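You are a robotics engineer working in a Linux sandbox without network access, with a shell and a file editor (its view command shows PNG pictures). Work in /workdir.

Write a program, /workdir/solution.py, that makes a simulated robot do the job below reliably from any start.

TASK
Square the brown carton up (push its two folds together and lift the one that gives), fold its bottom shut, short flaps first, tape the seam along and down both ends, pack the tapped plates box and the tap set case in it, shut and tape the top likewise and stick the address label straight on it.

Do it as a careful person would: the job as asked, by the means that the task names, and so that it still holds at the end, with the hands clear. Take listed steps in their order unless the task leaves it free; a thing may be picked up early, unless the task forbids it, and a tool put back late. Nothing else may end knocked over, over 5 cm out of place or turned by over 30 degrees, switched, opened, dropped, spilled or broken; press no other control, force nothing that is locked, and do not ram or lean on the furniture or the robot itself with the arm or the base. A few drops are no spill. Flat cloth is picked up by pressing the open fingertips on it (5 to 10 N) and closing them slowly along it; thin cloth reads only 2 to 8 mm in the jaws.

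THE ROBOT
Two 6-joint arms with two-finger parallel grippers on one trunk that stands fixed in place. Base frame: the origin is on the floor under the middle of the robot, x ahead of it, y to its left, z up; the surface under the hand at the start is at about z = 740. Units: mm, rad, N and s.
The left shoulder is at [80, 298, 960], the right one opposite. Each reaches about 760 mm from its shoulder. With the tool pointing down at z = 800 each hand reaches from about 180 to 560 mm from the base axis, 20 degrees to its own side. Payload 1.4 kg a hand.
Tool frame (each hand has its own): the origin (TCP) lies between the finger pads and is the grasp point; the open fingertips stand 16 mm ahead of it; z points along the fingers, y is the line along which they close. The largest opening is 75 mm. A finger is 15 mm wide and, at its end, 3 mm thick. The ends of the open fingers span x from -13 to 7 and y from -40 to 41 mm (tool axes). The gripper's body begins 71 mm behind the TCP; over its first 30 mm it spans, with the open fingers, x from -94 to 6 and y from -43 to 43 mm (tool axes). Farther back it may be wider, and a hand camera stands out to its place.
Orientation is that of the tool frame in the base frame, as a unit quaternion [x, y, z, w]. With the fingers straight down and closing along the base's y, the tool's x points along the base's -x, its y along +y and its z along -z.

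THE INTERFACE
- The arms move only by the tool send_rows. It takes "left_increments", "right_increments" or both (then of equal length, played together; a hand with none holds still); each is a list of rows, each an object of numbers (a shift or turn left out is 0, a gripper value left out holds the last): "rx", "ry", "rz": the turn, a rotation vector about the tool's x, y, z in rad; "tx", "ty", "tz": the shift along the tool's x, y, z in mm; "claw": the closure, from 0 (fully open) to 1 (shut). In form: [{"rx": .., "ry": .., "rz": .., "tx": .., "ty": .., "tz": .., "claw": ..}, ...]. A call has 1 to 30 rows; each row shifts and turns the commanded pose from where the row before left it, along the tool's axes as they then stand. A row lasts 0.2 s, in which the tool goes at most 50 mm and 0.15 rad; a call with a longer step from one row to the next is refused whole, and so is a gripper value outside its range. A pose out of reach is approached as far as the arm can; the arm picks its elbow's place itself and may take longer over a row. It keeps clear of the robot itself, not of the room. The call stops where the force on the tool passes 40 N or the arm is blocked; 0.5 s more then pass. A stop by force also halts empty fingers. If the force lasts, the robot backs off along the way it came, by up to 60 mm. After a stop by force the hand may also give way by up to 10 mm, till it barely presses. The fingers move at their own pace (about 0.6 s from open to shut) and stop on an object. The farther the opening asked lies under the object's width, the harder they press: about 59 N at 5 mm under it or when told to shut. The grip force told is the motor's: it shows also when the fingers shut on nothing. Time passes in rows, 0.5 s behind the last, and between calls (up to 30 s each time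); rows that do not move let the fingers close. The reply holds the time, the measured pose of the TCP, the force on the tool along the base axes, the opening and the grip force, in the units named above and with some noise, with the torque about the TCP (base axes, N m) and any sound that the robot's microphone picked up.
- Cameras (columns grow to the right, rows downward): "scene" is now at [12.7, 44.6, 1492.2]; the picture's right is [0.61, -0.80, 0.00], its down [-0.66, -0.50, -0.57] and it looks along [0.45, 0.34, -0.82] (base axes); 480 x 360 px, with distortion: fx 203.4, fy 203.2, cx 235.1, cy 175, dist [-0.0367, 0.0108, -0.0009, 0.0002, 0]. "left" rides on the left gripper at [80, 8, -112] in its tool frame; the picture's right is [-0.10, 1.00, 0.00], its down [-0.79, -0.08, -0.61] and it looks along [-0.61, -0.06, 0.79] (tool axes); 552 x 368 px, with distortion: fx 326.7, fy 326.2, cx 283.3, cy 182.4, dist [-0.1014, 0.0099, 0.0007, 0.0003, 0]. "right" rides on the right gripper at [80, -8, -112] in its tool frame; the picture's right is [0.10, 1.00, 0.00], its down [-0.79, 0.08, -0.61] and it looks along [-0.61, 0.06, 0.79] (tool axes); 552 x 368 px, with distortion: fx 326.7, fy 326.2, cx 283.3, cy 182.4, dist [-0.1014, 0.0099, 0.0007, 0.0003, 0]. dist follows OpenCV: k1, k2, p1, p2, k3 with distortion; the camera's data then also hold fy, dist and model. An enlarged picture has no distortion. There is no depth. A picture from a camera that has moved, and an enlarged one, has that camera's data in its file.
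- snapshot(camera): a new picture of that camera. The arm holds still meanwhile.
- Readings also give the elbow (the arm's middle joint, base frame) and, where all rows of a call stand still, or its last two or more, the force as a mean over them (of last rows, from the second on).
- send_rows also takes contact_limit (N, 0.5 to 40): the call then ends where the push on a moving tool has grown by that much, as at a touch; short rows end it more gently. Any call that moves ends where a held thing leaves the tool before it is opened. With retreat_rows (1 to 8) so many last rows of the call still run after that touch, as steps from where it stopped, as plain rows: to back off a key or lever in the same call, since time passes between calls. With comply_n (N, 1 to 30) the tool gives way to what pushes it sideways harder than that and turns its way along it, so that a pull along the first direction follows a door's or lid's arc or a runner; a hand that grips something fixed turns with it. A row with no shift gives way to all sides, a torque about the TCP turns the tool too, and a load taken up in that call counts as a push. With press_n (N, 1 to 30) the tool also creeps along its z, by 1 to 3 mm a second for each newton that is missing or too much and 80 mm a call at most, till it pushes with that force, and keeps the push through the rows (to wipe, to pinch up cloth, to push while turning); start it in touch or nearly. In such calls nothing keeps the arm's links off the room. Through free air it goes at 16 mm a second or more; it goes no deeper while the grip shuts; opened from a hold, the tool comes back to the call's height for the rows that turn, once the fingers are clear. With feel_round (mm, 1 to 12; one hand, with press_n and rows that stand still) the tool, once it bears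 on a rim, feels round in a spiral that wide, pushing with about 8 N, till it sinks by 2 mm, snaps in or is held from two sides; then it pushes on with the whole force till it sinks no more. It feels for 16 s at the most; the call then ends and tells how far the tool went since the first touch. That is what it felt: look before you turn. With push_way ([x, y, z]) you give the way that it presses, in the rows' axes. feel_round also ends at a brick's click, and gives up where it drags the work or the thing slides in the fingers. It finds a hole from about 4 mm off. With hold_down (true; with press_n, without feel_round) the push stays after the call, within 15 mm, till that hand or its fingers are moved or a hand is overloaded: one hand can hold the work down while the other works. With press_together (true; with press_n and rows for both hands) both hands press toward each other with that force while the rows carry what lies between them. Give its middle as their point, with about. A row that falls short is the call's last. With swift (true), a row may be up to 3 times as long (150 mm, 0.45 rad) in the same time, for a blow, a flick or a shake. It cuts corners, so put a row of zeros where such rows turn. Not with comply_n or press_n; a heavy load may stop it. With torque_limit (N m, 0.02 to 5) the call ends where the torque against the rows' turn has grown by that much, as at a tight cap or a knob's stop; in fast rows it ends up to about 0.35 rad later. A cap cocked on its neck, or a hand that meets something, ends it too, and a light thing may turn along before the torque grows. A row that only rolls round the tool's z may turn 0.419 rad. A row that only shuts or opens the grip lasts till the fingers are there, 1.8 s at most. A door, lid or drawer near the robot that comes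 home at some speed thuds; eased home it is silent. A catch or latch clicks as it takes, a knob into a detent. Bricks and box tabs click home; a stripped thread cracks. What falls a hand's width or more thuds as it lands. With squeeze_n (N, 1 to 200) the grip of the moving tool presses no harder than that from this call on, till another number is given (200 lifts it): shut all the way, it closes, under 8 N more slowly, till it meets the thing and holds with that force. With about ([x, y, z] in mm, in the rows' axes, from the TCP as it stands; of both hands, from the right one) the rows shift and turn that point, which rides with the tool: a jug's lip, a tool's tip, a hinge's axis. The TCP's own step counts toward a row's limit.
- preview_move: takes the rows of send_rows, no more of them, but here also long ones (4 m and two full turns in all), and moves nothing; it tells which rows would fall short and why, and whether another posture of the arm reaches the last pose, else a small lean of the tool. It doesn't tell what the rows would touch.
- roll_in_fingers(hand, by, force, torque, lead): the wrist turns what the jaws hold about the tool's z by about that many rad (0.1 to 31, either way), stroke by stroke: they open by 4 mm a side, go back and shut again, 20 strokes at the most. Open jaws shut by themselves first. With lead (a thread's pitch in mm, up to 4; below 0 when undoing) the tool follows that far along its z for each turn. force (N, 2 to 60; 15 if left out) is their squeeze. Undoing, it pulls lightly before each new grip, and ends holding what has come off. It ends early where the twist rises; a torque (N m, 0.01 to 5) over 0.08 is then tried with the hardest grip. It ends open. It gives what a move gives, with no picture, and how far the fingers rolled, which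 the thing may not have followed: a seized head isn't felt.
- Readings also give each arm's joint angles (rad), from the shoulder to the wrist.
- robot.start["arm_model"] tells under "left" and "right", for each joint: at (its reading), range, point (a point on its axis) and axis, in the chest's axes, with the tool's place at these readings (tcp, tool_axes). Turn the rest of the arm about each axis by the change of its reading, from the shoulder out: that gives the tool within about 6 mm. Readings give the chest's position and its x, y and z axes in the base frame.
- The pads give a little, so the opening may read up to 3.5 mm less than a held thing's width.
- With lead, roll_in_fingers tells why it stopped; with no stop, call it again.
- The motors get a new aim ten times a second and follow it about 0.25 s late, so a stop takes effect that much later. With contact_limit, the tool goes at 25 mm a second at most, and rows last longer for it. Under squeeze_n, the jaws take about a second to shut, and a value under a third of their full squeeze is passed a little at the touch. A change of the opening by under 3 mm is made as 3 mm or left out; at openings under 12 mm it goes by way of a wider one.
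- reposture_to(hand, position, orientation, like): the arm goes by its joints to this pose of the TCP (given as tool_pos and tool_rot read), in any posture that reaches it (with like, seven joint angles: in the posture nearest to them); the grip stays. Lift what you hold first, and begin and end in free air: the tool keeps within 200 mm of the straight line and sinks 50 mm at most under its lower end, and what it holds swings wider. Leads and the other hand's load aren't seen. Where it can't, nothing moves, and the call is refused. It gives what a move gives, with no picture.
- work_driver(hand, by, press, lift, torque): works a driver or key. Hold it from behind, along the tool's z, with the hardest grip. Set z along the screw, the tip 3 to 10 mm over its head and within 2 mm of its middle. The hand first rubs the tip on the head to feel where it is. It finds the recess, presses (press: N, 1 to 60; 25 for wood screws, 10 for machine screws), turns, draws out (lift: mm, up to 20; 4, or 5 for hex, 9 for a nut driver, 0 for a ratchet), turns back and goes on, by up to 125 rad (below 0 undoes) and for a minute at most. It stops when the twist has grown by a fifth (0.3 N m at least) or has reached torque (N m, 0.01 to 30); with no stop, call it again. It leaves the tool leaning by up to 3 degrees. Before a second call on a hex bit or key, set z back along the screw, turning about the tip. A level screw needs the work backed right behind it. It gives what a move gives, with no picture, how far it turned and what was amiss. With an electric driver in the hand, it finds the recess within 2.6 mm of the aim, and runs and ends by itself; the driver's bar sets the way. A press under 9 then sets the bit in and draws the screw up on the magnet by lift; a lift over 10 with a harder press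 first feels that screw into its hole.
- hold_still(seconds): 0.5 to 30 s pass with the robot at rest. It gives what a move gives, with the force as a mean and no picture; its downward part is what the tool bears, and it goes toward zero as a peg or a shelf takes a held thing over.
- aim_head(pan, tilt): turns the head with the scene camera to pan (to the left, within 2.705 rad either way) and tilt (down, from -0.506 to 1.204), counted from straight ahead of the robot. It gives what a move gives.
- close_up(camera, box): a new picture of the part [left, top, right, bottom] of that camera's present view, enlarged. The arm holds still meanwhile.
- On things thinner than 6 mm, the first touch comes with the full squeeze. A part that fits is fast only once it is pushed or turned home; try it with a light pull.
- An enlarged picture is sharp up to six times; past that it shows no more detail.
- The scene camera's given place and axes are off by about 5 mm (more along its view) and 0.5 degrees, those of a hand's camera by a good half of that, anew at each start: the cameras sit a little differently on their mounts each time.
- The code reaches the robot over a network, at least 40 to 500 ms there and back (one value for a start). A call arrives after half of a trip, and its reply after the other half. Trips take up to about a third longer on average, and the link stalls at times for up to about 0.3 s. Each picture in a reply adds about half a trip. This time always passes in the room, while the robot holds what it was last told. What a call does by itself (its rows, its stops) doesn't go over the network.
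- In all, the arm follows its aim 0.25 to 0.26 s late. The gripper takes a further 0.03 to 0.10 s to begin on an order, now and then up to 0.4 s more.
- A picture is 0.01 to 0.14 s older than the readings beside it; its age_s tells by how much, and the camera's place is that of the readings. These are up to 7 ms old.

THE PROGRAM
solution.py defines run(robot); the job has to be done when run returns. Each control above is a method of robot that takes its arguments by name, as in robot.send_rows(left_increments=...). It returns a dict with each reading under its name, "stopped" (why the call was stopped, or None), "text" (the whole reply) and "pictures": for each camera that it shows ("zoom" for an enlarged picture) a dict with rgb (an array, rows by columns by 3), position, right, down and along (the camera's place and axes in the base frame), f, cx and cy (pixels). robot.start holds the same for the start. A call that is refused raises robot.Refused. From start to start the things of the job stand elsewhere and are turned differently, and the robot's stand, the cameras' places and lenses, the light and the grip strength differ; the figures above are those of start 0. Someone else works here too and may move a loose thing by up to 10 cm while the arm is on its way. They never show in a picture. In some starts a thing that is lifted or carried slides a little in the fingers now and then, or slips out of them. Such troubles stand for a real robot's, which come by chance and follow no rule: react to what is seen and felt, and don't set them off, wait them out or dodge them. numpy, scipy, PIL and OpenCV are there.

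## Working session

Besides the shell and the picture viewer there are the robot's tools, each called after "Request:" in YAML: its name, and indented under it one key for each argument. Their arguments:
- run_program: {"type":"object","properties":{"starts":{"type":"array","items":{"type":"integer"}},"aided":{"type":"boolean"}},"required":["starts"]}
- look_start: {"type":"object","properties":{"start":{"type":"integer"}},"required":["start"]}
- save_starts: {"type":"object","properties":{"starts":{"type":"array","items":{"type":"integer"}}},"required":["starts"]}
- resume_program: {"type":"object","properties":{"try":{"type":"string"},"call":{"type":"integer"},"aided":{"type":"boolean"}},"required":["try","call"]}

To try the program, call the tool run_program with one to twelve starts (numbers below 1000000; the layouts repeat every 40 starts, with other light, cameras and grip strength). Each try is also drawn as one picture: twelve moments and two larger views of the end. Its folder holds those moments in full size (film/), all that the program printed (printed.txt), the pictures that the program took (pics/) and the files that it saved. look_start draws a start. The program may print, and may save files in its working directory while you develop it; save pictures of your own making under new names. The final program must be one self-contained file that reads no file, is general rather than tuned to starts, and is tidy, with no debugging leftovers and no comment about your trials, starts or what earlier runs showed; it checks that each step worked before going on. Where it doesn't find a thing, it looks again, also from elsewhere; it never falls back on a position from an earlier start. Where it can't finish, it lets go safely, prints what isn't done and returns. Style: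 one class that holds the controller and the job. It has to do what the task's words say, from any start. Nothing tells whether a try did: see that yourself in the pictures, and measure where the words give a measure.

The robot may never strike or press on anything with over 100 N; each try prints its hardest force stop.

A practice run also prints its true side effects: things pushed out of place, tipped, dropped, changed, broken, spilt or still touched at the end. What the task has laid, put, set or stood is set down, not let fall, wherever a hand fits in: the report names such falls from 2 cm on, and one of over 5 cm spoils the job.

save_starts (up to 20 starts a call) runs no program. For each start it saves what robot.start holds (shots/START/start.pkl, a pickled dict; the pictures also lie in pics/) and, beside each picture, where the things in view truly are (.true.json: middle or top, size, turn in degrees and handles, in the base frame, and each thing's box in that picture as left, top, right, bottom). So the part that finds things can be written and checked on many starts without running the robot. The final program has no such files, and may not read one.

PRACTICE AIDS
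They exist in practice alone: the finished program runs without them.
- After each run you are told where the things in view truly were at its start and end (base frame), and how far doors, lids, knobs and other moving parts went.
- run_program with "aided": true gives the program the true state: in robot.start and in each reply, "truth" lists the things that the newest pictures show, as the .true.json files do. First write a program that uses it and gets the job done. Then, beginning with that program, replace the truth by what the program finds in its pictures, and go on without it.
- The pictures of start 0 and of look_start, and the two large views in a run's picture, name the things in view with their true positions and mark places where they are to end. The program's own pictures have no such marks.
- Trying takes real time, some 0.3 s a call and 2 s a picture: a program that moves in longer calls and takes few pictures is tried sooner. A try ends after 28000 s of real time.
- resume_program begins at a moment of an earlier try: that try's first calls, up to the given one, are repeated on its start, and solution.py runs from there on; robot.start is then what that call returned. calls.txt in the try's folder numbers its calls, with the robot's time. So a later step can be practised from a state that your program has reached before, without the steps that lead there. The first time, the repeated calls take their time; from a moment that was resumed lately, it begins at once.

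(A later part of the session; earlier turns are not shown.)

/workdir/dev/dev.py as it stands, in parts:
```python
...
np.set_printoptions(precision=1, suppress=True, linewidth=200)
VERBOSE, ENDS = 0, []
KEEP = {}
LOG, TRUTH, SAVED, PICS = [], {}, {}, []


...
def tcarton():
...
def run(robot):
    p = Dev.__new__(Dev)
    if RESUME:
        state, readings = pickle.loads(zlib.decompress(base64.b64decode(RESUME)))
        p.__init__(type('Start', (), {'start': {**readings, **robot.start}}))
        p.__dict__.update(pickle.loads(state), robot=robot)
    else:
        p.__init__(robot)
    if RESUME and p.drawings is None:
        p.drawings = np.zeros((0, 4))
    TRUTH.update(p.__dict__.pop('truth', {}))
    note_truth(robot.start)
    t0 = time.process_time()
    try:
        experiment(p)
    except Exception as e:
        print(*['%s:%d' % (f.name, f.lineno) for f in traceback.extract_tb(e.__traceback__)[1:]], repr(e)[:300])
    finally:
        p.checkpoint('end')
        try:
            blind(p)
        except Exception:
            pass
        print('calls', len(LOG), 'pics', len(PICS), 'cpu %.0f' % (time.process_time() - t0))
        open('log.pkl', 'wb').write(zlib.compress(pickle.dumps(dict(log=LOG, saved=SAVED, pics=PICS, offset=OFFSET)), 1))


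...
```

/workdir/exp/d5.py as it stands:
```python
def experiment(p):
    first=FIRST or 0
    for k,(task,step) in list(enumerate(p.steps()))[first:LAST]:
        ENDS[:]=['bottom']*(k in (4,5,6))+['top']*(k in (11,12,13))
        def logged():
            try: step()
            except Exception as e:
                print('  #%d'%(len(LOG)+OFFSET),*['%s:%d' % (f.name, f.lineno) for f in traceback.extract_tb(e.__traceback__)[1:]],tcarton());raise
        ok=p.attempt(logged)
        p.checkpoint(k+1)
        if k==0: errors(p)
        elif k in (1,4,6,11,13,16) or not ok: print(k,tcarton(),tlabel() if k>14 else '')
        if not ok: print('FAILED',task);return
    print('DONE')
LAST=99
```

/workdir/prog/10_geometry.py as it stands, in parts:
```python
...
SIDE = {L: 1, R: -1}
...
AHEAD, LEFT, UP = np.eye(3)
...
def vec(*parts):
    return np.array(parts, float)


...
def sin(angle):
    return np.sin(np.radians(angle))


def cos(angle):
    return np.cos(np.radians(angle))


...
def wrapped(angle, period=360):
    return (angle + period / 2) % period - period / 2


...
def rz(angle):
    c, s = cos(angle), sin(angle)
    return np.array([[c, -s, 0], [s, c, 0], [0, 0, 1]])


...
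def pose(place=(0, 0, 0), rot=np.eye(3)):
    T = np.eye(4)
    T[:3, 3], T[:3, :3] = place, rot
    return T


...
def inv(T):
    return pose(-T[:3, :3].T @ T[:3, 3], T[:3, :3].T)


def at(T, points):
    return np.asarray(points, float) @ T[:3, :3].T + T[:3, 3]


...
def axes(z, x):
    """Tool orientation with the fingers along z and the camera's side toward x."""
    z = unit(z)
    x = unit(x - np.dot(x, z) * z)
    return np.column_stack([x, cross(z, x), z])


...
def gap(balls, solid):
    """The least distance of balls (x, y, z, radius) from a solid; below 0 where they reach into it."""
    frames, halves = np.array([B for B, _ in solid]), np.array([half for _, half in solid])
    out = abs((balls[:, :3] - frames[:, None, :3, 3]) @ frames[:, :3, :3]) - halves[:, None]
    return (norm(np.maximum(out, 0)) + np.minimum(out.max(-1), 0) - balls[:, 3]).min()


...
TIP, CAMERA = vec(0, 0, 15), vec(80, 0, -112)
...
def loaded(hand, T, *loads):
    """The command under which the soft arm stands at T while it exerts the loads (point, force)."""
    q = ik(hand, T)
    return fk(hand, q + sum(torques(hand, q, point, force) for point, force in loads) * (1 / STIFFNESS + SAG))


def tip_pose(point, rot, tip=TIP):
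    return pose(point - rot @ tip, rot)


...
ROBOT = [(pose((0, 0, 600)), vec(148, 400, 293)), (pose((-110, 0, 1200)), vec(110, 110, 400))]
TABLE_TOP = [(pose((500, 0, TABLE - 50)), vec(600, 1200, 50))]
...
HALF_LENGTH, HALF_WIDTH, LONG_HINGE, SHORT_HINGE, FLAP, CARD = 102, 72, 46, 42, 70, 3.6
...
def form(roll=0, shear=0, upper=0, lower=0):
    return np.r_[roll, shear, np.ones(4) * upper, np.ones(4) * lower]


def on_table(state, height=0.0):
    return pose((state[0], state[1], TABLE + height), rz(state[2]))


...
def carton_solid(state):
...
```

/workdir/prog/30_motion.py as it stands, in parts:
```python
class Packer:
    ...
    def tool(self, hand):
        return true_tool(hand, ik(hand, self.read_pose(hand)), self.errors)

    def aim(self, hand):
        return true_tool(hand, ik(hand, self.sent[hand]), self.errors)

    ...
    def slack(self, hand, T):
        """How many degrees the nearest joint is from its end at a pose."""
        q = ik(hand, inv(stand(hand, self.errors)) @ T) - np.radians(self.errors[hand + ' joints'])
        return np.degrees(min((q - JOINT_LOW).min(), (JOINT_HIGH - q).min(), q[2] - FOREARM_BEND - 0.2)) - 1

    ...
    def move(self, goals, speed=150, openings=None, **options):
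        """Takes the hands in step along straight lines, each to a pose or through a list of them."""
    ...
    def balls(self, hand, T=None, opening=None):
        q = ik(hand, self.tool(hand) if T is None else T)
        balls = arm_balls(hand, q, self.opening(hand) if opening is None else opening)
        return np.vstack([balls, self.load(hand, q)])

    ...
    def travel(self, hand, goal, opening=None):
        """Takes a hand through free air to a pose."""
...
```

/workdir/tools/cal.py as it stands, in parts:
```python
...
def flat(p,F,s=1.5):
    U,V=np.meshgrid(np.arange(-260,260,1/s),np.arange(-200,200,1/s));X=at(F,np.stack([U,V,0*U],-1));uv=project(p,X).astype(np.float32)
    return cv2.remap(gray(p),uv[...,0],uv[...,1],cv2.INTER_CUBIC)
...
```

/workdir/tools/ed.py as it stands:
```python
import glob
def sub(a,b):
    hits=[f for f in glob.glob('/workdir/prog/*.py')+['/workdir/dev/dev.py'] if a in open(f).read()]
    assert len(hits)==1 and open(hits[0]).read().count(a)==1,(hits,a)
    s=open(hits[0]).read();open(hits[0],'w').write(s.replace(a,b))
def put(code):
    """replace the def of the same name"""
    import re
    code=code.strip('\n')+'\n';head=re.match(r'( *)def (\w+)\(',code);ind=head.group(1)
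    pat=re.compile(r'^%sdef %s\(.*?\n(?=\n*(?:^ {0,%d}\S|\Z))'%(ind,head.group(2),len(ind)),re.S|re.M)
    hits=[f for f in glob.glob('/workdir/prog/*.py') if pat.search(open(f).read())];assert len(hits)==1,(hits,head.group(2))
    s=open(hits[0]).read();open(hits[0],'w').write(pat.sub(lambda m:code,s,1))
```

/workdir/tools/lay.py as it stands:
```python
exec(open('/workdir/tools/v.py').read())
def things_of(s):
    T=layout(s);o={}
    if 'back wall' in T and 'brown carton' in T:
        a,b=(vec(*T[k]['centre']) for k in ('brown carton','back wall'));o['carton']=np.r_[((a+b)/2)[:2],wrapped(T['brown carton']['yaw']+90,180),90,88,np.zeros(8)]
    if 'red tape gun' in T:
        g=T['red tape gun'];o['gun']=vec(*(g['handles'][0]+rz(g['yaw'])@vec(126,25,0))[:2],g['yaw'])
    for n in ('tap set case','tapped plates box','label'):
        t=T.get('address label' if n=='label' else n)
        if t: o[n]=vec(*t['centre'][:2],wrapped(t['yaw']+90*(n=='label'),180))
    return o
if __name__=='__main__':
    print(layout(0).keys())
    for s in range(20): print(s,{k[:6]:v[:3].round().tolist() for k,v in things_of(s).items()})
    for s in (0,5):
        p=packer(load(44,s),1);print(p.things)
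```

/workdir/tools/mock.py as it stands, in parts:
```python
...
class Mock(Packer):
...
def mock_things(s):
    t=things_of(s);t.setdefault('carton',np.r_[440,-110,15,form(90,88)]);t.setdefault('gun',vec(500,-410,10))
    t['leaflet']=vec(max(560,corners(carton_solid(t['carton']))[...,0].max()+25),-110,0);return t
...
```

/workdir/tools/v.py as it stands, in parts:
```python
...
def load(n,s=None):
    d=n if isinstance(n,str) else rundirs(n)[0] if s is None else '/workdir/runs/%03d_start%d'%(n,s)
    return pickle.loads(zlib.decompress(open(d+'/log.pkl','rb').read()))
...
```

Request:
run_program:
  starts: [1,2,3,4]
  aided: true

```text
start 1: the program ran to its end; ended at 919 s after 469 calls; force stops 0; side effects: none; picture: runs/060_start1/film.png
truly, at the start (base frame, mm): brown carton middle [423.0, -47.0, 742.0], turned -80.0 degrees; tapped plates box middle [333.0, 189.0, 762.0], turned -58.0 degrees; brown carton inside top [384.0, -54.0, 813.0], turned -80.0 degrees; tap set case middle [476.0, 280.0, 754.0], turned -118.0 degrees; address label middle [607.0, 229.0, 815.0], turned -92.0 degrees; brown carton left bottom flap middle [342.0, -31.0, 748.0], turned to 0.0 degrees (shut 90.0, open 0.0); brown carton front bottom flap middle [343.0, -61.0, 742.0], turned to 0.0 degrees (shut 90.0, open 0.0); brown carton back bottom flap middle [366.0, -199.0, 751.0], turned to 0.0 degrees (shut 90.0, open 0.0); brown carton left wall middle [418.0, -18.0, 748.0], turned to 2.0 degrees (shut 90.0, open 0.0); brown carton left top flap middle [495.0, -5.0, 748.0], turned to 0.0 degrees (shut 90.0, open 0.0); label feeder middle [633.0, 227.0, 777.0], turned -92.0 degrees; brown carton back wall middle [446.0, -185.0, 751.0], turned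 to 178.0 degrees (shut 90.0, open 0.0); brown carton front top flap middle [503.0, -34.0, 742.0], turned to 0.0 degrees (shut 90.0, open 0.0); brown carton back top flap middle [527.0, -172.0, 751.0], turned to 0.0 degrees (shut 90.0, open 0.0); red tape gun middle [431.0, -356.0, 769.0], turned 13.0 degrees; leaflet middle [695.0, -73.0, 873.0], turned -91.0 degrees
truly, at the end (base frame, mm): tapped plates box middle [361.0, 422.0, 762.0], turned 1.0 degrees; tap set case middle [357.0, 541.0, 754.0], turned -180.0 degrees; address label middle [607.0, 229.0, 815.0], turned -92.0 degrees
truly, parts that move: brown carton left bottom flap turns from 90 (shut) to 0 (open) degrees: 0 at the start, 0 to 0 on the way, 0 at the end; brown carton front bottom flap turns from 90 (shut) to 0 (open) degrees: 0 at the start, 0 to 0.8 on the way, 0.5 at the end; brown carton back bottom flap turns from 90 (shut) to 0 (open) degrees: 0 at the start, 0 to 0.3 on the way, 0.3 at the end; brown carton left wall turns from 90 (shut) to 0 (open) degrees: 2 at the start, 2 to 135 on the way, 79.1 at the end; brown carton left top flap turns from 90 (shut) to 0 (open) degrees: 0 at the start, 0 to 2.9 on the way, 1.3 at the end; brown carton back wall turns from 90 (shut) to 0 (open) degrees: 178 at the start, 45 to 178 on the way, 100.9 at the end; brown carton front top flap turns from 90 (shut) to 0 (open) degrees: 0 at the start, 0 to 1.2 on the way, 0.7 at the end; brown carton back top flap turns from 90 (shut) to 0 (open) degrees: 0 at the start, -0.3 to 0 on the way, -0 at the end
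label [ 1.7 -4.2 -1. ] gun [-4.7  0.7  0. ] carton [-2.  -2.8 -1.1] tap se [ 1.  -2.7 -0.5] tapped [ 0.8 -1.5 -0.6] 
1 [384.   53.  813.5] yaw 5 tilt 0 wall [88.1]  STALE 
  #302 stand_up:1252 [364.5  82.  812.5] yaw 0 tilt 0 wall [78.4] 
Trouble: the carton does not stand up
  #380 stand_up:1252 [359.5 115.  812.5] yaw 0 tilt 0 wall [78.2] 
Trouble: the carton does not stand up
  #458 stand_up:1252 [356.  148.  812.5] yaw 0 tilt 0 wall [79.1] 
Trouble: the carton does not stand up
2 [356.  148.  812.5] yaw 0 tilt 0 wall [79.1]  
FAILED stand it bottom up
calls 469 pics 168 cpu 55

start 2: the program ran to its end; ended at 691 s after 440 calls; force stops 1, the hardest at 40 N; side effects: none; picture: runs/060_start2/film.png
truly, at the start (base frame, mm): brown carton middle [378.0, -17.0, 742.0], turned -93.0 degrees; tapped plates box middle [326.0, 169.0, 762.0], turned -92.0 degrees; brown carton inside top [339.0, -15.0, 813.0], turned -93.0 degrees; tap set case middle [424.0, 304.0, 754.0], turned -127.0 degrees; address label middle [584.0, 254.0, 815.0], turned -79.0 degrees; brown carton front bottom flap middle [297.0, -13.0, 742.0], turned to 0.0 degrees (shut 90.0, open 0.0); brown carton left bottom flap middle [302.0, 17.0, 748.0], turned to 0.0 degrees (shut 90.0, open 0.0); brown carton back bottom flap middle [289.0, -153.0, 751.0], turned to 0.0 degrees (shut 90.0, open 0.0); brown carton left wall middle [380.0, 13.0, 748.0], turned to 2.0 degrees (shut 90.0, open 0.0); brown carton back wall middle [371.0, -157.0, 751.0], turned to 178.0 degrees (shut 90.0, open 0.0); brown carton left top flap middle [457.0, 9.0, 748.0], turned to 0.0 degrees (shut 90.0, open 0.0); brown carton front top flap middle [459.0, -22.0, 742.0], turned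 to 0.0 degrees (shut 90.0, open 0.0); brown carton back top flap middle [452.0, -161.0, 751.0], turned to 0.0 degrees (shut 90.0, open 0.0); label feeder middle [610.0, 259.0, 777.0], turned -79.0 degrees; leaflet middle [688.0, -75.0, 873.0], turned -90.0 degrees; red tape gun middle [451.0, -382.0, 769.0], turned 12.0 degrees
truly, at the end (base frame, mm): tapped plates box middle [368.0, 460.0, 762.0], turned 0.0 degrees; tap set case middle [367.0, 340.0, 754.0], turned -180.0 degrees; address label middle [584.0, 254.0, 815.0], turned -79.0 degrees
truly, parts that move: brown carton front bottom flap turns from 90 (shut) to 0 (open) degrees: 0 at the start, 0 to 1.4 on the way, 0.9 at the end; brown carton left bottom flap turns from 90 (shut) to 0 (open) degrees: 0 at the start, 0 to 0 on the way, 0 at the end; brown carton back bottom flap turns from 90 (shut) to 0 (open) degrees: 0 at the start, 0 to 0.2 on the way, 0.2 at the end; brown carton left wall turns from 90 (shut) to 0 (open) degrees: 2 at the start, 2 to 135 on the way, 75.3 at the end; brown carton back wall turns from 90 (shut) to 0 (open) degrees: 178 at the start, 45 to 178 on the way, 104.7 at the end; brown carton left top flap turns from 90 (shut) to 0 (open) degrees: 0 at the start, 0 to 3 on the way, 1.3 at the end; brown carton front top flap turns from 90 (shut) to 0 (open) degrees: 0 at the start, 0 to 1.2 on the way, 0.9 at the end; brown carton back top flap turns from 90 (shut) to 0 (open) degrees: 0 at the start, -0.4 to 0 on the way, -0.2 at the end
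label [-5.5 -1.8 -0.9] gun [-10.    2.8   0.4] carton [-7.6 -0.2 -0.5] tap se [-5.8 -0.2  0.1] tapped [-5.9 -1.  -0.5] 
  #213 ['logged', 'square', 'move'] stopped in row 15 (right hand): the force on the tool passed its limit at 40 N (the readings are from after th []
  #213 square:1216 move:844 play:832 [389.    1.  803.5] yaw 3 tilt 1 wall [56.1] 
Trouble: stopped in row 15 (right hand): the force on the tool passed its limit at 40 N (the readings are from after the stop); the commanded pose is now the measured one
1 [373.   34.5 813.5] yaw 3 tilt 0 wall [91.7]  STALE 
  there? carton scene True [-0.7  0.   0.5] 0.78 pic 145
  there? carton scene True [-1.1  2.8  2.2] 0.77 pic 148
  there? carton scene True [-0.4 -0.2  0.1] 0.78 pic 151
  #359 settle:1284 pinch_flap:1276 [356.5 157.5 811.5] yaw -2 tilt 0 wall [75.3] 
Trouble: the carton's flap cannot be gripped
  there? carton scene True [-0.4  0.   0. ] 0.77 pic 154
  there? carton scene True [-0.6 -0.6  0.1] 0.78 pic 157
  there? carton scene True [-0.3  2.7  2.2] 0.76 pic 160
  #393 settle:1284 pinch_flap:1276 [356.5 157.5 811.5] yaw -2 tilt 0 wall [75.3] 
Trouble: the carton's flap cannot be gripped
  there? carton scene True [-0.6  0.4 -0.2] 0.78 pic 163
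  there? carton scene True [-0.8  2.9  2. ] 0.77 pic 166
  there? carton scene True [-0.4  0.1  0.2] 0.78 pic 169
  #429 settle:1284 pinch_flap:1276 [356.5 157.5 811.5] yaw -2 tilt 0 wall [75.3] 
Trouble: the carton's flap cannot be gripped
3 [356.5 157.5 811.5] yaw -2 tilt 0 wall [75.3]  
FAILED move it to the work spot
calls 440 pics 174 cpu 54

start 3: the program ran to its end; ended at 498 s after 251 calls; force stops 0; side effects: none; picture: runs/060_start3/film.png
truly, at the start (base frame, mm): brown carton middle [389.0, -120.0, 742.0], turned -83.0 degrees; tapped plates box middle [368.0, 230.0, 762.0], turned 86.0 degrees; brown carton inside top [349.0, -125.0, 813.0], turned -83.0 degrees; tap set case middle [467.0, 98.0, 754.0], turned -8.0 degrees; address label middle [495.0, 268.0, 815.0], turned -94.0 degrees; knurled thumb nut middle [213.0, 508.0, 773.0], turned 0.0 degrees; thick washer middle [213.0, 451.0, 774.0], turned 0.0 degrees; brown carton left bottom flap middle [308.0, -100.0, 748.0], turned to 0.0 degrees (shut 90.0, open 0.0); brown carton front bottom flap middle [308.0, -130.0, 742.0], turned to 0.0 degrees (shut 90.0, open 0.0); jig parts board middle [183.0, 565.0, 759.0], turned 0.0 degrees; brown carton left wall middle [385.0, -90.0, 748.0], turned to 2.0 degrees (shut 90.0, open 0.0); brown carton left top flap middle [462.0, -81.0, 748.0], turned to 0.0 degrees (shut 90.0, open 0.0); brown carton back bottom flap middle [325.0, -269.0, 751.0], turned to 0.0 degrees (shut 90.0, open 0.0); brown carton front top flap middle [469.0, -110.0, 742.0], turned to 0.0 degrees (shut 90.0, open 0.0); brown carton back wall middle [406.0, -259.0, 751.0], turned to 178.0 degrees (shut 90.0, open 0.0); brown carton back top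 flap middle [486.0, -249.0, 751.0], turned to 0.0 degrees (shut 90.0, open 0.0)
truly, at the end (base frame, mm): brown carton middle [297.0, -200.0, 742.0], turned -156.0 degrees; tapped plates box middle [364.0, 423.0, 762.0], turned -180.0 degrees; tap set case middle [505.0, 477.0, 754.0], turned 72.0 degrees; address label middle [495.0, 268.0, 815.0], turned -94.0 degrees
truly, parts that move: brown carton left bottom flap turns from 90 (shut) to 0 (open) degrees: 0 at the start, -0.1 to 0.6 on the way, -0.1 at the end; brown carton front bottom flap turns from 90 (shut) to 0 (open) degrees: 0 at the start, 0 to 1.9 on the way, 1.1 at the end; brown carton left wall turns from 90 (shut) to 0 (open) degrees: 2 at the start, 2 to 135 on the way, 92 at the end; brown carton left top flap turns from 90 (shut) to 0 (open) degrees: 0 at the start, 0 to 2.5 on the way, 1.1 at the end; brown carton back bottom flap turns from 90 (shut) to 0 (open) degrees: 0 at the start, 0 to 4 on the way, 1.5 at the end; brown carton front top flap turns from 90 (shut) to 0 (open) degrees: 0 at the start, 0 to 1.5 on the way, 1.2 at the end; brown carton back wall turns from 90 (shut) to 0 (open) degrees: 178 at the start, 45 to 178 on the way, 88 at the end; brown carton back top flap turns from 90 (shut) to 0 (open) degrees: 0 at the start, 0 to 6 on the way, 1 at the end
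label [ 1.8 -2.3 -0.1] gun [2.3 1.6 1. ] carton [ 1.4 -1.9  0. ] tap se [ 2.7 -2.6  0.2] tapped [ 1.8 -2.1 -0.2] 
  #178 ['park', 'put', 'travel'] stopped in row 7 (left hand): the held thing left the tool; the commanded pose is now the measured one []
  #178 square:1209 make_room:1182 park:1148 put:1129 travel:929 play:832 [ 397.5 -189.5  746.5] yaw 7 tilt 0 wall [2.0] 
Trouble: stopped in row 7 (left hand): the held thing left the tool; the commanded pose is now the measured one
  #228 ['square', 'approach', 'travel']  ['right hand out of reach, approached as far as the arm can: row 5 (row 5: joint 6 at its end (1 is at the shoulder); short by 9.0 mm and 0.105 rad)']
  #228 square:1210 approach:1023 travel:929 play:832 [270.5 -78.  793.5] yaw -3 tilt 36 wall [135.0] 
Trouble: a pose was out of reach
  #238 ['square', 'approach', 'travel']  ['right hand out of reach, approached as far as the arm can: row 21 (row 21: joint 6 at its end (1 is at the shoulder); short by 16.0 mm and 0.105 rad)']
  #238 square:1210 approach:1023 travel:929 play:832 [ 301.5 -197.   813.5] yaw -65 tilt 0 wall [94.8] 
Trouble: a pose was out of reach
1 [ 299.  -199.   813.5] yaw -66 tilt 0 wall [92.0]  
FAILED square the carton
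calls 251 pics 117 cpu 38

start 4: the program ran to its end; ended at 658 s after 381 calls; force stops 0; side effects: none; picture: runs/060_start4/film.png
truly, at the start (base frame, mm): brown carton middle [361.0, 48.0, 742.0], turned -57.0 degrees; tapped plates box middle [264.0, 300.0, 762.0], turned 23.0 degrees; brown carton inside top [327.0, 27.0, 813.0], turned -57.0 degrees; tap set case middle [441.0, 233.0, 754.0], turned 19.0 degrees; address label middle [570.0, 259.0, 815.0], turned -96.0 degrees; brown carton left bottom flap middle [279.0, 32.0, 748.0], turned to 0.0 degrees (shut 90.0, open 0.0); brown carton front bottom flap middle [292.0, 5.0, 742.0], turned to 0.0 degrees (shut 90.0, open 0.0); brown carton left wall middle [344.0, 74.0, 748.0], turned to 2.0 degrees (shut 90.0, open 0.0); brown carton back bottom flap middle [367.0, -113.0, 751.0], turned to 0.0 degrees (shut 90.0, open 0.0); brown carton back wall middle [436.0, -70.0, 751.0], turned to 178.0 degrees (shut 90.0, open 0.0); brown carton left top flap middle [410.0, 115.0, 748.0], turned to 0.0 degrees (shut 90.0, open 0.0); brown carton front top flap middle [429.0, 92.0, 742.0], turned to 0.0 degrees (shut 90.0, open 0.0); brown carton back top flap middle [504.0, -26.0, 751.0], turned to 0.0 degrees (shut 90.0, open 0.0); label feeder middle [596.0, 256.0, 777.0], turned -96.0 degrees; knurled thumb nut middle [103.0, 558.0, 773.0], turned 0.0 degrees; jig parts board middle [133.0, 615.0, 759.0], turned 0.0 degrees
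truly, at the end (base frame, mm): tapped plates box middle [264.0, 300.0, 762.0], turned 23.0 degrees; tap set case middle [442.0, 372.0, 754.0], turned 0.0 degrees; address label middle [570.0, 259.0, 815.0], turned -96.0 degrees
truly, parts that move: brown carton left bottom flap turns from 90 (shut) to 0 (open) degrees: 0 at the start, 0 to 0 on the way, 0 at the end; brown carton front bottom flap turns from 90 (shut) to 0 (open) degrees: 0 at the start, 0 to 1.1 on the way, 0.9 at the end; brown carton left wall turns from 90 (shut) to 0 (open) degrees: 2 at the start, 2 to 135 on the way, 76.1 at the end; brown carton back bottom flap turns from 90 (shut) to 0 (open) degrees: 0 at the start, 0 to 0.1 on the way, 0.1 at the end; brown carton back wall turns from 90 (shut) to 0 (open) degrees: 178 at the start, 45 to 178 on the way, 103.9 at the end; brown carton left top flap turns from 90 (shut) to 0 (open) degrees: 0 at the start, 0 to 3 on the way, 1.3 at the end; brown carton front top flap turns from 90 (shut) to 0 (open) degrees: 0 at the start, 0 to 0.7 on the way, 0.7 at the end; brown carton back top flap turns from 90 (shut) to 0 (open) degrees: 0 at the start, -0.4 to 0 on the way, -0.3 at the end
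label [-2.4  6.   0.4] gun [ 2.3 10.4  1.6] carton [-1.7  6.3 -0.1] tap se [-3.1  5.5  1.2] tapped [-3.8  3.5 -0. ] 
1 [371.   47.  813.5] yaw 3 tilt 0 wall [87.6]  STALE 
  there? carton scene False [-18.    0.7   0.3] 0.74 pic 122
  there? carton scene False [ -2.6  -5.3 -10.5] 0.75 pic 125
  there? carton scene False [-16.5   2.9  -1.1] 0.75 pic 128
  there? carton scene False [-17.8   1.7  -0.2] 0.74 pic 131
  #295 settle:1284 pinch_flap:1269 approach:1027 [366.   79.  811.5] yaw 3 tilt 0 wall [76.1]  STALE
Trouble: the carton does not stay where it is seen
  there? carton scene False [-17.1   1.6  -0.4] 0.74 pic 134
  there? carton scene False [-18.    0.2   0.6] 0.74 pic 137
  there? carton scene False [-16.8   1.9  -0.4] 0.74 pic 140
  there? carton scene False [-16.6   1.1   0.1] 0.75 pic 143
  #321 settle:1284 pinch_flap:1269 approach:1027 [366.   79.  811.5] yaw 3 tilt 0 wall [76.1]  STALE
Trouble: the carton does not stay where it is seen
  there? carton scene False [-18.6   1.4  -0. ] 0.74 pic 146
  there? carton scene False [-17.4   1.7  -0.4] 0.74 pic 149
  there? carton scene True [-0.3  1.  -0.7] 0.75 pic 152
  there? carton scene True [-0.5  1.2 -0.7] 0.75 pic 155
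  there? carton scene False [-17.    0.9   0.2] 0.74 pic 158
  there? carton scene True [-0.8  0.1 -0.1] 0.75 pic 161
  #370 settle:1284 pinch_flap:1276 [366.   79.  811.5] yaw 3 tilt 0 wall [76.1]  STALE
Trouble: the carton's flap cannot be gripped
3 [366.   79.  811.5] yaw 3 tilt 0 wall [76.1]  STALE 
FAILED move it to the work spot
calls 381 pics 166 cpu 51
```

```bash
cd /workdir; cat >> tools/v.py <<'E'
def tc(l):
    T={t['name'].replace('brown carton ',''):t for t in l.get('truth') or []}
    w=[abs(T[k]['now']-180*(k[0]=='b')) for k in ('left wall','right wall','back wall') if k in T]
    for a,b in (('left wall','right wall'),('brown carton','back wall')):
        if a in T and b in T: return '%s y%s t%s w%s'%(np.add(T[a]['centre'],T[b]['centre'])/2,'brown carton' in T and wrapped(T['brown carton']['yaw']+90,180),T.get('brown carton',{}).get('tilt'),np.round(w[:1],1))
    return 'w%s'%w[:1]
def trace(D,who,hands=(L,R),F=np.eye(4),most=14,skip=0,since=0):
    n=0
    for i,l in enumerate(D['log']):
        if who in l['who'] and l['control'] in('send_rows','hold_still') and i+1+D['offset']>=since:
            n+=1
            if n<=skip: continue
            if n>most+skip: break
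            I=lambda v:str(np.round(v).astype(int).tolist()).replace(', ',' ')
            print(i+1+D['offset'],l['who'][-1],*['%s%s d%s F%s o%.0f'%(h[0],I(at(inv(F)@l['tool'][h],TIP)),I((at(l['aim'][h],TIP)-at(l['tool'][h],TIP))@F[:3,:3]),I(vec(*l[h+'_wrist_force'])@F[:3,:3]),l[h+'_opening']) for h in hands],tc(l))
E
cat > /tmp/a.py <<'E'
exec(open('tools/v.py').read())
for s in (1,4):
    D=load(60,s);trace(D,'tip_over',most=6,skip=2);print()
trace(load(49),'tip_over',most=5,skip=2)
print();trace(load(60,2),'square',most=6,since=207)
print();trace(load(60,3),'square',most=12,since=203)
E
python3 /tmp/a.py
```

```text
234 move l[343 159 811] d[1 -1 1] F[0 0 0] o0 r[370 -61 812] d[-1 1 0] F[1 0 0] o0 [384.5  53.5 814. ] y5.0 t0 w[88.1]
235 move l[344 151 815] d[0 -6 5] F[-1 7 2] o0 r[369 -54 813] d[-2 7 5] F[1 -6 0] o0 [384.5  52.5 814. ] y5.0 t0 w[87.6]
236 wait l[344 151 815] d[0 -6 5] F[1 6 1] o0 r[369 -54 813] d[-2 7 5] F[1 -6 1] o0 [384.5  52.5 814. ] y5.0 t0 w[87.6]
237 move l[345 147 919] d[-1 -2 3] F[0 0 0] o0 r[367 -51 918] d[0 3 3] F[-1 0 0] o0 [374.   59.5 812.5] y4.0 t0 w[78.7]
238 wait l[345 147 919] d[-1 -2 3] F[0 0 -1] o0 r[367 -51 918] d[0 3 3] F[0 1 -1] o0 [374.   59.5 812.5] y4.0 t0 w[78.7]
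239 move l[345 147 919] d[-1 -2 3] F[-1 0 -1] o0 r[367 -51 918] d[0 3 3] F[0 0 0] o0 [374.   59.5 812.5] y4.0 t0 w[78.7]

207 move l[332 159 811] d[0 0 1] F[1 1 -1] o0 r[353 -60 811] d[0 1 1] F[0 -1 1] o0 [371.  47. 814.] yFalse tNone w[87.6]
208 move l[333 153 814] d[-1 -7 5] F[-1 8 3] o0 r[352 -53 813] d[0 7 6] F[0 -9 2] o0 [370.5  46.5 814. ] yFalse tNone w[87.1]
209 wait l[333 153 814] d[-1 -7 5] F[-1 8 2] o0 r[352 -53 813] d[0 7 6] F[0 -10 2] o0 [370.5  46.5 814. ] yFalse tNone w[87.1]
210 move l[332 148 920] d[0 -1 1] F[1 1 0] o0 r[352 -46 918] d[0 0 3] F[0 0 -1] o0 [368.5  68.  812. ] yFalse tNone w[77.5]
211 wait l[332 148 920] d[0 -1 1] F[0 1 0] o0 r[352 -46 919] d[0 0 2] F[0 0 0] o0 [368.5  68.  812. ] yFalse tNone w[77.5]
212 move l[332 148 920] d[0 -1 1] F[1 -1 0] o0 r[352 -46 919] d[0 0 2] F[0 0 0] o0 [368.5  68.  812. ] yFalse tNone w[77.5]

232 move l[364 158 811] d[1 0 1] F[-1 -1 0] o0 r[400 -62 812] d[0 3 0] F[0 0 0] o0 [417.5  52.  814. ] yFalse tNone w[89.9]
233 move l[365 151 815] d[1 -6 5] F[-2 5 1] o0 r[399 -53 815] d[-2 7 4] F[0 -6 1] o0 [417.5  52.  814. ] yFalse tNone w[89.4]
234 wait l[365 151 814] d[1 -6 5] F[-1 5 0] o0 r[399 -53 815] d[-2 7 4] F[1 -6 0] o0 [417.5  52.  814. ] yFalse tNone w[89.4]
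235 move l[365 151 913] d[1 -6 9] F[0 6 0] o0 r[400 -53 913] d[-4 7 9] F[2 -6 -1] o0 [392.   49.  884.5] yFalse tNone w[89.1]
236 wait l[365 151 913] d[1 -6 9] F[0 4 1] o0 r[400 -53 912] d[-4 7 9] F[2 -5 0] o0 [392.   49.  884.5] yFalse tNone w[89.1]

208 travel l[368 154 773] d[0 -2 -1] F[-2 0 1] o0 r[265 -487 994] d[-3 -1 -1] F[0 0 0] o0 [401.  -38.5 746.5] y5.0 t0 w[2.]
209 travel l[368 154 773] d[1 -1 -1] F[-1 0 0] o0 r[400 -231 770] d[-1 1 0] F[1 -1 0] o0 [401.  -38.5 746.5] y5.0 t0 w[2.]
211 move l[369 137 741] d[1 0 -5] F[-2 7 10] o0 r[400 -226 739] d[-2 1 -2] F[0 -1 3] o0 [401.  -38.5 746.5] y5.0 t0 w[2.]
212 move l[369 137 741] d[0 1 -5] F[-2 6 6] o0 r[397 -201 757] d[-2 17 5] F[0 -7 0] o0 [399.5 -31.5 754. ] y5.0 t3 w[2.]
213 move l[369 139 742] d[1 -2 -6] F[0 5 3] o0 r[379 -143 858] d[0 155 -32] F[1 -2 1] o0 [389.    1.  803.5] y3.0 t1 w[56.1]
230 travel l[355 149 776] d[6 -2 -4] F[1 0 -1] o0 r[263 -480 975] d[-1 -8 18] F[0 0 0] o8 [390.  -35.5 768.5] y4.0 t0 w[20.7]

210 travel l[365 71 772] d[1 0 0] F[0 0 0] o0 r[264 -489 995] d[-2 1 -2] F[0 0 -1] o0 [ 383.5 -118.   746.5] y3.0 t0 w[2.]
211 travel l[365 71 772] d[1 0 0] F[0 0 0] o0 r[386 -314 769] d[0 1 1] F[-1 0 1] o0 [ 383.5 -118.   746.5] y3.0 t0 w[2.]
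213 move l[366 55 741] d[0 1 -5] F[0 6 7] o0 r[387 -309 740] d[-1 2 -3] F[1 -2 12] o0 [ 383.5 -118.   746.5] y3.0 t0 w[2.]
214 move l[366 54 741] d[0 2 -5] F[-2 8 7] o0 r[387 -285 760] d[-4 18 2] F[2 -8 -1] o0 [ 384.5 -112.5  755. ] y3.0 t3 w[2.]
215 move l[362 56 741] d[4 0 -5] F[-2 10 6] o0 r[370 -88 828] d[3 18 -2] F[0 -8 7] o0 [376.  -9. 804.] y2.0 t4 w[135.]
216 wait l[362 56 741] d[4 0 -5] F[-1 10 6] o0 r[370 -88 828] d[3 18 -2] F[-1 -7 6] o0 [376.  -9. 804.] y2.0 t4 w[135.]
217 move l[362 55 741] d[4 1 -5] F[-2 6 8] o0 r[384 -209 846] d[-4 0 0] F[-1 1 0] o0 [379.  -45.5 814.5] y2.0 t1 w[88.6]
218 move l[364 91 771] d[0 0 1] F[0 0 -1] o0 r[384 -263 868] d[-1 1 2] F[0 0 0] o0 [379.  -45.  813.5] y2.0 t0 w[88.2]
219 travel l[347 386 946] d[-1 1 0] F[0 0 -1] o0 r[384 -263 868] d[-1 1 2] F[1 -1 0] o0 [379.  -45.  813.5] y2.0 t0 w[88.2]
220 travel l[262 488 991] d[-1 0 2] F[-1 0 -2] o0 r[384 -263 868] d[-1 1 2] F[0 0 -1] o0 [379.  -45.  813.5] y2.0 t0 w[88.2]
221 travel l[262 488 991] d[-1 0 2] F[0 0 0] o0 r[264 -490 989] d[-2 2 4] F[0 1 0] o0 w[]
226 travel l[533 -7 765] d[1 0 -1] F[2 -1 2] o0 r[264 -490 989] d[-2 2 4] F[1 0 0] o0 [365.5 -53.  814.5] y3.0 t1 w[82.8]
```

```bash
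cd /workdir && cut -c1-220 exp/e17.py; echo; cut -c1-220 exp/e18.py | head -5; cut -c1-150 runs/036*/printed.txt | head -30;  cut -c1-150 runs/037*/printed.txt | head -5
```

```text
def experiment(c):
    c.head(0,0.95)
    p=vec(405,-170,745)
    for name,rot,o,t in (('shut0',DOWN,0,0),('shut10',rx(10)@DOWN,0,0),('shut20',rx(20)@DOWN,0,0),('shut40',rx(40)@DOWN,0,0),('fwd15',ry(-15)@DOWN,0,0),('fwd40',ry(-40)@DOWN,0,0),('side35',rx(35)@rz(-50)@DOWN,0,0),('open
        c.swing(right=tip(p+UP*40,rot),claws={R:o});c.move(right=tip(p+UP*5,rot),v=60)
        g=lambda d:loaded(R,tip(p+vec(0,d,0),rot),(p+vec(0,d,0),-UP*10))
        c.move(right=g(0),v=30);F0=c.force(R);out=[]
        for d in (25,-25,0):
            c.move(right=g(d),v=30);out+=[c.force(R),round(at(c.tool(R),TIP)[1]-p[1]),c.T['back wall']['centre'][1]]
        print(name,*out)
        c.move(right=tip(p+UP*40,rot))

def experiment(c):
    c.snap();P0,y=cframe(c);print(P0,y)
    for g,lean,off,F,o in ((50,0,-15,13,0),(80,0,-15,5,0),(87,0,-15,5,0),(93,0,-15,5,0),(87,0,-15,5,14),(50,0,-15,5,30)):
        P=P0+rz(y)@vec(off,0,36-o/2)
        def pin(P,gap,F=0):
[359.  -8. 787.] -7.334378801416705
50 13 0
   [ 10.3 100.1   5.9] [ 3.  20.4  6.5] [-17.9 -99.8   2.4] [ -2.2 -18.6   3.6]
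   [ 10.7 100.2 -10.6] [ 2.4 14.8  4.7] [ -19.2 -100.2  -12.4] [ -1.7 -14.9   1.6]
80 5 0
   [ 14.2 105.   -0.1] [ 1.6 16.4  2.7] [ -16.6 -103.4    0.2] [ -2.7 -18.7   1.8]
   [ 13.9 104.7  -2.2] [ 0.9 20.9  8.3] [ -17.1 -103.2   -2.1] [  2.5 -19.4   9.6]
  #9  ['the left forearm leant on something, up to 6 N']
  UNREACH left [362.2 134.7 823.8] [ -1.   69.3  82.9  92.4 -83.   64.9]
  #10 stopped in row 1 (left hand): the arm was blocked (forearm on something outside); the commanded pose is now th ['the left forearm leant on somet
#10 STOPPED l p[364.5 134.1 837.3] e[0. 0. 0.] F[0.2 0.5 1.2] o0.0 r p[ 325.2 -144.8  821.9] e[0. 0. 0.] F[ 0.5  0.1 -0.4] o0.0
   carton [428.0, -18.0, 787.0] -100.0 90 bb=90 fb=90 lb=100 rb=97 bt=1 ft=8 lt=1 rt=0 bw=93 lw=87 rw=87
90 [-20.4  48.7 143.  -85.7  19.7  84.5]
-90 [ -3.3  49.  147.1 -91.1   3.2 -90.8]
  UNREACH left [485.5 240.  818.9] [ -3.5  49.4 150.4 -94.7   3.3 -90.9]
  #6  ['left hand out of reach, approached as far as the arm can: row 3 (row 3: joint 4 at its end (1 is at the shoulder); short by 29.0 mm and 0.0 ra
#6 STOPPED l p[481.1 239.  847.7] e[0. 0. 0.] F[0.1 0.2 0.7] o30.1 r p[428.9  19.7 850.4] e[-1.1 -0.3  0.4] F[-0.7 -0.1  0.2] o75.0
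```

```bash
cd /workdir && grep -o "for name,rot.*" exp/e17.py; for r in 034 035; do cut -c1-190 runs/$r*/printed.txt | head -22; done; sed -n 5,20p exp/e18.py | cut -c1-200
```

```text
for name,rot,o,t in (('shut0',DOWN,0,0),('shut10',rx(10)@DOWN,0,0),('shut20',rx(20)@DOWN,0,0),('shut40',rx(40)@DOWN,0,0),('fwd15',ry(-15)@DOWN,0,0),('fwd40',ry(-40)@DOWN,0,0),('side35',rx(35)@rz(-50)@DOWN,0,0),('open0',DOWN,30,0)):
shut0 [ 1.1 -5.9 18.9] 2 -150.0 [ 1.9  5.4 21.1] -6 -150.0 [ 1.4 -0.7 19.1] -1 -150.0
shut10 [ 3.5 -7.6 27.1] 4 -150.0 [ 0.6  5.9 14.2] -4 -151.0 [ 2.  -2.7 24.3] 1 -151.0
shut20 [  1.4 -11.6  30.6] 5 -151.0 [ 1.1  4.8 12.6] -7 -154.0 [ 0.4 -5.6 24.2] -2 -154.0
shut40 [-0.5 -9.9 23.5] 24 -132.0 [ 1.1  4.2 11.2] -14 -163.0 [ 1.3 -8.9 21.8] 0 -155.0
fwd15 [-2.3 -4.8 28.8] 6 -154.0 [-2.6  4.3 27.5] -3 -154.0 [-3.  -1.2 27.8] 2 -154.0
fwd40 [-8.4 -5.8 28.4] 5 -153.0 [-9.3  4.  25.5] -3 -153.0 [-10.4  -0.6  29.3] 0 -153.0
side35 [-0.4 -9.9 24.4] 27 -132.0 [-0.9  4.5 11.8] -11 -164.0 [ 0.8 -9.3 22.6] 3 -154.0
open0 [ 2.8 -5.8 24.7] 7 -154.0 [ 1.3  6.8 22.1] -2 -154.0 [ 0.3 -2.8 22.8] 3 -154.0
[364.5  -9.  787. ] -3.6462712087568434
50 0 0
   [  6.4 102.4   1. ] [0.5 7.2 1.3] [ -10.7 -101.9    1.3] [-0.6 -9.3  2.3]
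   [  6.2 102.9 -18.9] [1.2 7.5 1.4] [ -10.4 -101.9  -21.5] [-0.1 -6.7  2.1]
   [  6.1 102.8 -18.9] [0.5 6.6 1.1] [ -10.4 -101.8  -21.4] [-0.6 -6.6  1.5]
50 0 40
   [  6.  102.6   0.9] [-1.5  7.   1.1] [ -10.5 -101.8    1. ] [-0.8 -9.1  1.9]
   [  8.  102.5 -20.1] [2.1 7.1 1.2] [ -10.  -102.4  -20. ] [-1.2 -6.1  2.3]
   [  8.  102.4 -20.1] [1.  5.8 1.7] [ -10.  -102.3  -20. ] [-0.7 -6.5  0.6]
70 0 40
   [  8.5 105.8  -4.5] [0.7 9.4 0.8] [ -10.6 -102.5   -0.4] [-1.4 -9.8  0.6]
   [  8.4 105.5 -24.7] [0.4 9.8 0.1] [  -9.6 -103.   -20.8] [-0.3 -9.9  1.5]
   [  8.5 105.5 -24.5] [ 0.4  9.9 -0.2] [  -9.  -102.8  -20.9] [ -0.8 -10.1   0.8]
50 20 40
   [  7.  103.4   1.9] [ 0.9 10.9  3.3] [  -9.9 -103.    -0.8] [-3.1 -9.4  4.3]
   [  9.1 103.4 -18. ] [0.9 8.4 1.7] [  -9.6 -103.6  -19.7] [-2.3 -9.7  4.1]
   [  9.1 103.4 -17.9] [0.7 7.7 3.1] [  -9.6 -103.5  -19.9] [-1.3 -8.7  1.6]
        def pin(P,gap,F=0):
            out={}
            for h in SG:
                n=rz(y)@vec(0,-SG[h],0);p=P-n*(102+gap)
                out[h]=loaded(h,tip(p,axes(n*np.sin(np.radians(g))-UP*np.cos(np.radians(g)),rz(y)@vec(-1,0,0))@ry(-lean)),(p,n*F))
            return out
        c.move(**pin(P,25),claws={L:o,R:o});c.move(**pin(P,2+o/2*np.cos(np.radians(g)),F),v=50)
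        def s(): print('  ',*['%s %s'%(at(c.tool(h),TIP)-P,c.force(h)) for h in SG])
        print(g,F,o);s();c.move(**pin(P-UP*15,2+o/2*np.cos(np.radians(g)),F),v=100);s()
        c.move(**pin(P,25))
    c.move(**pinch(P+UP*130,40,yaw=y,g=30))
```

```bash
cd /workdir && cat > /tmp/e.py <<'E'
exec(open('tools/ed.py').read())
sub("VERBOSE, ENDS = 0, []\n","""VERBOSE, ENDS = 0, []
say, NOTES = print, open('notes.txt', 'w')
def print(*a, **k): say(*a, **k, file=NOTES, flush=True)
""")
sub("        print(*['%s:%d' % (f.name, f.lineno) for f in traceback.extract_tb(e.__traceback__)[1:]], repr(e)[:300])","        say(*['%s:%d' % (f.name, f.lineno) for f in traceback.extract_tb(e.__traceback__)[1:]], repr(e)[:300])")
E
python3 /tmp/e.py; cat > exp/d4.py <<'E'
def experiment(p):
    st=p.things['carton'];yaw=st[2]
    def pin(x,z,g,roll,spare=0,force=0):
        poses={}
        for hand, side in SIDE.items():
            inward = rz(yaw) @ LEFT * -side
            tip = at(on_table(st),(x,0,z)) - inward * (HALF_LENGTH + 1.5 + spare)
            rot = rz(yaw)@axes((0, -side * sin(g), -cos(g)), -AHEAD)
            if roll: rot=max((rot@rz(r) for r in (roll,-roll)),key=lambda r:r[2,0]*roll)
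            corner = vec(6 * np.clip(rot[:, 0] @ inward * 10, -1, 1), 0, 15)
            poses[hand] = loaded(hand, tip_pose(tip, rot, corner), (tip, inward * force))
        return poses
    for x,z,g,roll in ((-30,72,50,0),(-30,115,50,0),(-30,72,55,90),(-30,72,55,60),(-30,72,35,90),(-30,72,60,-90)):
        for h,T in pin(x,z,g,roll,25).items(): p.travel(h,T,0)
        p.move(pin(x,z,g,roll,5),60);p.move(pin(x,z,g,roll,0,5),30)
        a=[at(p.tool(h),TIP) for h in SIDE]
        p.move(pin(x,z-12,g,roll,0,5),30)
        say((x,z,g,roll),*['%s F%s'%(at(p.tool(h),TIP)-b,vec(*p.readings[h+'_wrist_force'])) for h,b in zip(SIDE,a)],tcarton()[-22:],[round(p.slack(h,p.aim(h))) for h in SIDE])
        p.move(pin(x,z,g,roll,0,2),30);p.move(pin(x,z,g,roll,25),60)
E
./build -r 060_start1 2 exp/d4.py
```

```text
resume 060_start1 230
```

Request:
resume_program:
  try: "060_start1"
  call: 230
  aided: true

```text
start 1: the program ran to its end; ended at 526 s after 50 calls; force stops 0; side effects: none; picture: runs/061_start1/film.png
truly, at the start (base frame, mm): brown carton middle [423.0, -47.0, 742.0], turned -80.0 degrees; tapped plates box middle [333.0, 189.0, 762.0], turned -58.0 degrees; brown carton inside top [384.0, -54.0, 813.0], turned -80.0 degrees; tap set case middle [476.0, 280.0, 754.0], turned -118.0 degrees; address label middle [607.0, 229.0, 815.0], turned -92.0 degrees; brown carton left bottom flap middle [342.0, -31.0, 748.0], turned to 0.0 degrees (shut 90.0, open 0.0); brown carton front bottom flap middle [343.0, -61.0, 742.0], turned to 0.0 degrees (shut 90.0, open 0.0); brown carton back bottom flap middle [366.0, -199.0, 751.0], turned to 0.0 degrees (shut 90.0, open 0.0); brown carton left wall middle [418.0, -18.0, 748.0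], turned to 2.0 degrees (shut 90.0, open 0.0); brown carton left top flap middle [495.0, -5.0, 748.0], turned to 0.0 degrees (shut 90.0, open 0.0); label feeder middle [633.0, 227.0, 777.0], turned -92.0 degrees; brown carton back wall middle [446.0, -185.0, 751.0], turned to 178.0 degrees (shut 90.0, open 0.0); brown carton front top flap middle [503.0, -34.0, 742.0], turned to 0.0 degrees (shut 90.0, open 0.0); brown carton back top flap middle [527.0, -172.0, 751.0], turned to 0.0 degrees (shut 90.0, open 0.0); red tape gun middle [431.0, -356.0, 769.0], turned 13.0 degrees; leaflet middle [695.0, -73.0, 873.0], turned -91.0 degrees
truly, at the end (base frame, mm): brown carton middle [380.0, 71.0, 742.0], turned -86.0 degrees; tapped plates box middle [361.0, 422.0, 762.0], turned 1.0 degrees; brown carton inside top [340.0, 69.0, 813.0], turned -86.0 degrees; tap set case middle [357.0, 541.0, 754.0], turned -180.0 degrees; address label middle [607.0, 229.0, 815.0], turned -92.0 degrees
truly, parts that move: brown carton left bottom flap turns from 90 (shut) to 0 (open) degrees: 0 at the start, 0 to 0 on the way, 0 at the end; brown carton front bottom flap turns from 90 (shut) to 0 (open) degrees: 0 at the start, 0 to 0.7 on the way, 0.7 at the end; brown carton back bottom flap turns from 90 (shut) to 0 (open) degrees: 0 at the start, 0 to 0.1 on the way, 0.1 at the end; brown carton left wall turns from 90 (shut) to 0 (open) degrees: 2 at the start, 2 to 135 on the way, 73.7 at the end; brown carton left top flap turns from 90 (shut) to 0 (open) degrees: 0 at the start, 0 to 2.9 on the way, 1.4 at the end; brown carton back wall turns from 90 (shut) to 0 (open) degrees: 178 at the start, 45 to 178 on the way, 106.3 at the end; brown carton front top flap turns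 from 90 (shut) to 0 (open) degrees: 0 at the start, 0 to 1 on the way, 1 at the end; brown carton back top flap turns from 90 (shut) to 0 (open) degrees: 0 at the start, -0.3 to 0 on the way, -0.3 at the end
(-30, 72, 50, 0) [  0.4   0.2 -12.5] F[-0.3  6.4  0.7] [  0.5  -0.2 -11.5] F[ 0.7 -6.6  2.1]  5 tilt 0 wall [87.1]  [34, 39]
(-30, 115, 50, 0) [ -0.5   0.1 -12.3] F[-1.8  5.4  1.8] [  0.5   0.2 -11.2] F[ 0.6 -5.3  0.3]  5 tilt 0 wall [85.1]  [34, 39]
(-30, 72, 55, 90) [  0.2  -0.  -11.9] F[-0.4  2.7  1.1] [ -0.6  -0.3 -12.7] F[-0.6 -2.4 -0.9]  5 tilt 2 wall [77.2]  [29, 11]
(-30, 72, 55, 60) [ -0.   -0.7 -10.5] F[-0.4  2.8  0.9] [  1.2   0.2 -10.8] F[ 0.4 -2.   0.7]  6 tilt 4 wall [71.0]  [30, 34]
(-30, 72, 35, 90) [  0.5   0.3 -11.2] F[-0.3  1.8  0.5] [  0.1   0.1 -11.6] F[-0.3 -1.8 -0.1]  6 tilt 6 wall [64.3]  [21, 9]
(-30, 72, 60, -90) [ -0.2   2.6 -13.7] F[-1.5  7.2  2.6] [ -1.2  -1.4 -13.6] F[ 0.4 -6.8  1.3]  6 tilt 1 wall [72.9]  [24, 30]
```

```bash
cd /workdir
cat > /tmp/a.py <<'E'
exec(open('tools/mock.py').read())
m=Mock(mock_things(0))
def grip(st,side,z,p,depth=16):
    return on_table(st)@tip_pose(vec(-112+depth,side*102,z),axes((cos(p),0,-sin(p)),-UP))
st=np.r_[400,0,0,form(90)]
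for z in (30,45,60,75):
    print(z,[round(gap(m.balls(L,grip(np.r_[480,0,-30,form(90)],1,z,p),24),[b for i,b in enumerate(carton_solid(np.r_[480,0,-30,form(90)])) if i<6])) for p in (10,15,20,25,30,35)])
for hand,side in ((L,1),(L,-1),(R,1),(R,-1)):
  print(hand,side)
  for yaw in ((-40,-25,-10,4) if hand==L else (4,15,30,45)):
    row=[]
    for x in (380,410,440):
      for y in (-50,0,50):
        st=np.r_[x,y,yaw,form(90)]
        T=grip(st,side,45,22);P=[T,T@pose((0,0,-25))]
        row.append('%3d/%3d'%(min(m.slack(hand,t) for t in P),min(gap(m.balls(hand,t,24),ROBOT+TABLE_TOP) for t in P)))
      row.append('|')
    print('%4d'%yaw,*row)
E
python3 /tmp/a.py
```

```text
30 [20, 20, 14, 3, 2, 1]
45 [33, 25, 19, 12, 3, 1]
60 [33, 26, 20, 13, 8, 6]
75 [25, 20, 15, 9, 4, 5]
left 1
 -40   0/ -3  -3/ -3   0/ -3 |   6/ -3   5/ -3   8/ -3 |  12/ -3  12/ -3  14/ -3 |
 -25  -3/ -5 -21/ -7 -42/ -7 |   1/ -3 -10/ -3 -19/ -3 |   5/ -3  -2/ -3  -7/ -3 |
 -10  11/-43   0/-43 -23/-43 |  12/-20   2/-20 -17/-20 |  15/ -3   6/ -3  -9/ -3 |
   4  19/-72  18/-72   5/-72 |  21/-42  18/-42   5/-42 |  24/-19  18/-19   7/-19 |
left -1
 -40  18/-66   7/-66  -9/-66 |  17/-36   6/-36  -8/-36 |  17/-15   7/-15  -4/-15 |
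 -25  33/-82  26/-82  14/-82 |  38/-52  26/-52  14/-52 |  37/-26  28/-26  16/-26 |
 -10  23/-79  23/-79  24/-79 |  25/-49  26/-49  27/-49 |  28/-24  29/-24  31/-24 |
   4  19/-58  19/-58  19/-58 |  19/-28  20/-28  20/-28 |  20/ -6  21/ -6  22/ -6 |
right 1
   4  21/-72  21/-72  20/-72 |  24/-42  23/-42  22/-42 |  27/-19  25/-19  24/-19 |
  15  27/-82  26/-82  26/-82 |  28/-52  30/-52  29/-52 |  29/-26  34/-26  32/-26 |
  30   8/-79  19/-79  31/-79 |   9/-49  20/-49  31/-49 |  10/-25  20/-25  30/-25 |
  45 -24/-56  -1/-56  11/-56 | -18/-26   0/-26  11/-26 | -10/ -7   2/ -6  12/ -6 |
right -1
   4  -5/-58   6/-58  18/-58 |  -3/-28   7/-28  19/-28 |   0/ -6  10/ -6  20/ -6 |
  15 -45/-29  -7/-29   6/-29 | -25/ -8  -3/ -8   9/ -8 | -13/ -3   0/ -3  12/ -3 |
  30 -27/ -6 -19/ -6  -5/ -3 | -10/ -3  -7/ -3   0/ -3 |   0/ -3   0/ -3   6/ -3 |
  45   6/ -3   5/ -3   4/ -3 |  13/ -3  12/ -3  11/ -3 |  20/ -3  18/ -3  17/ -3 |
```

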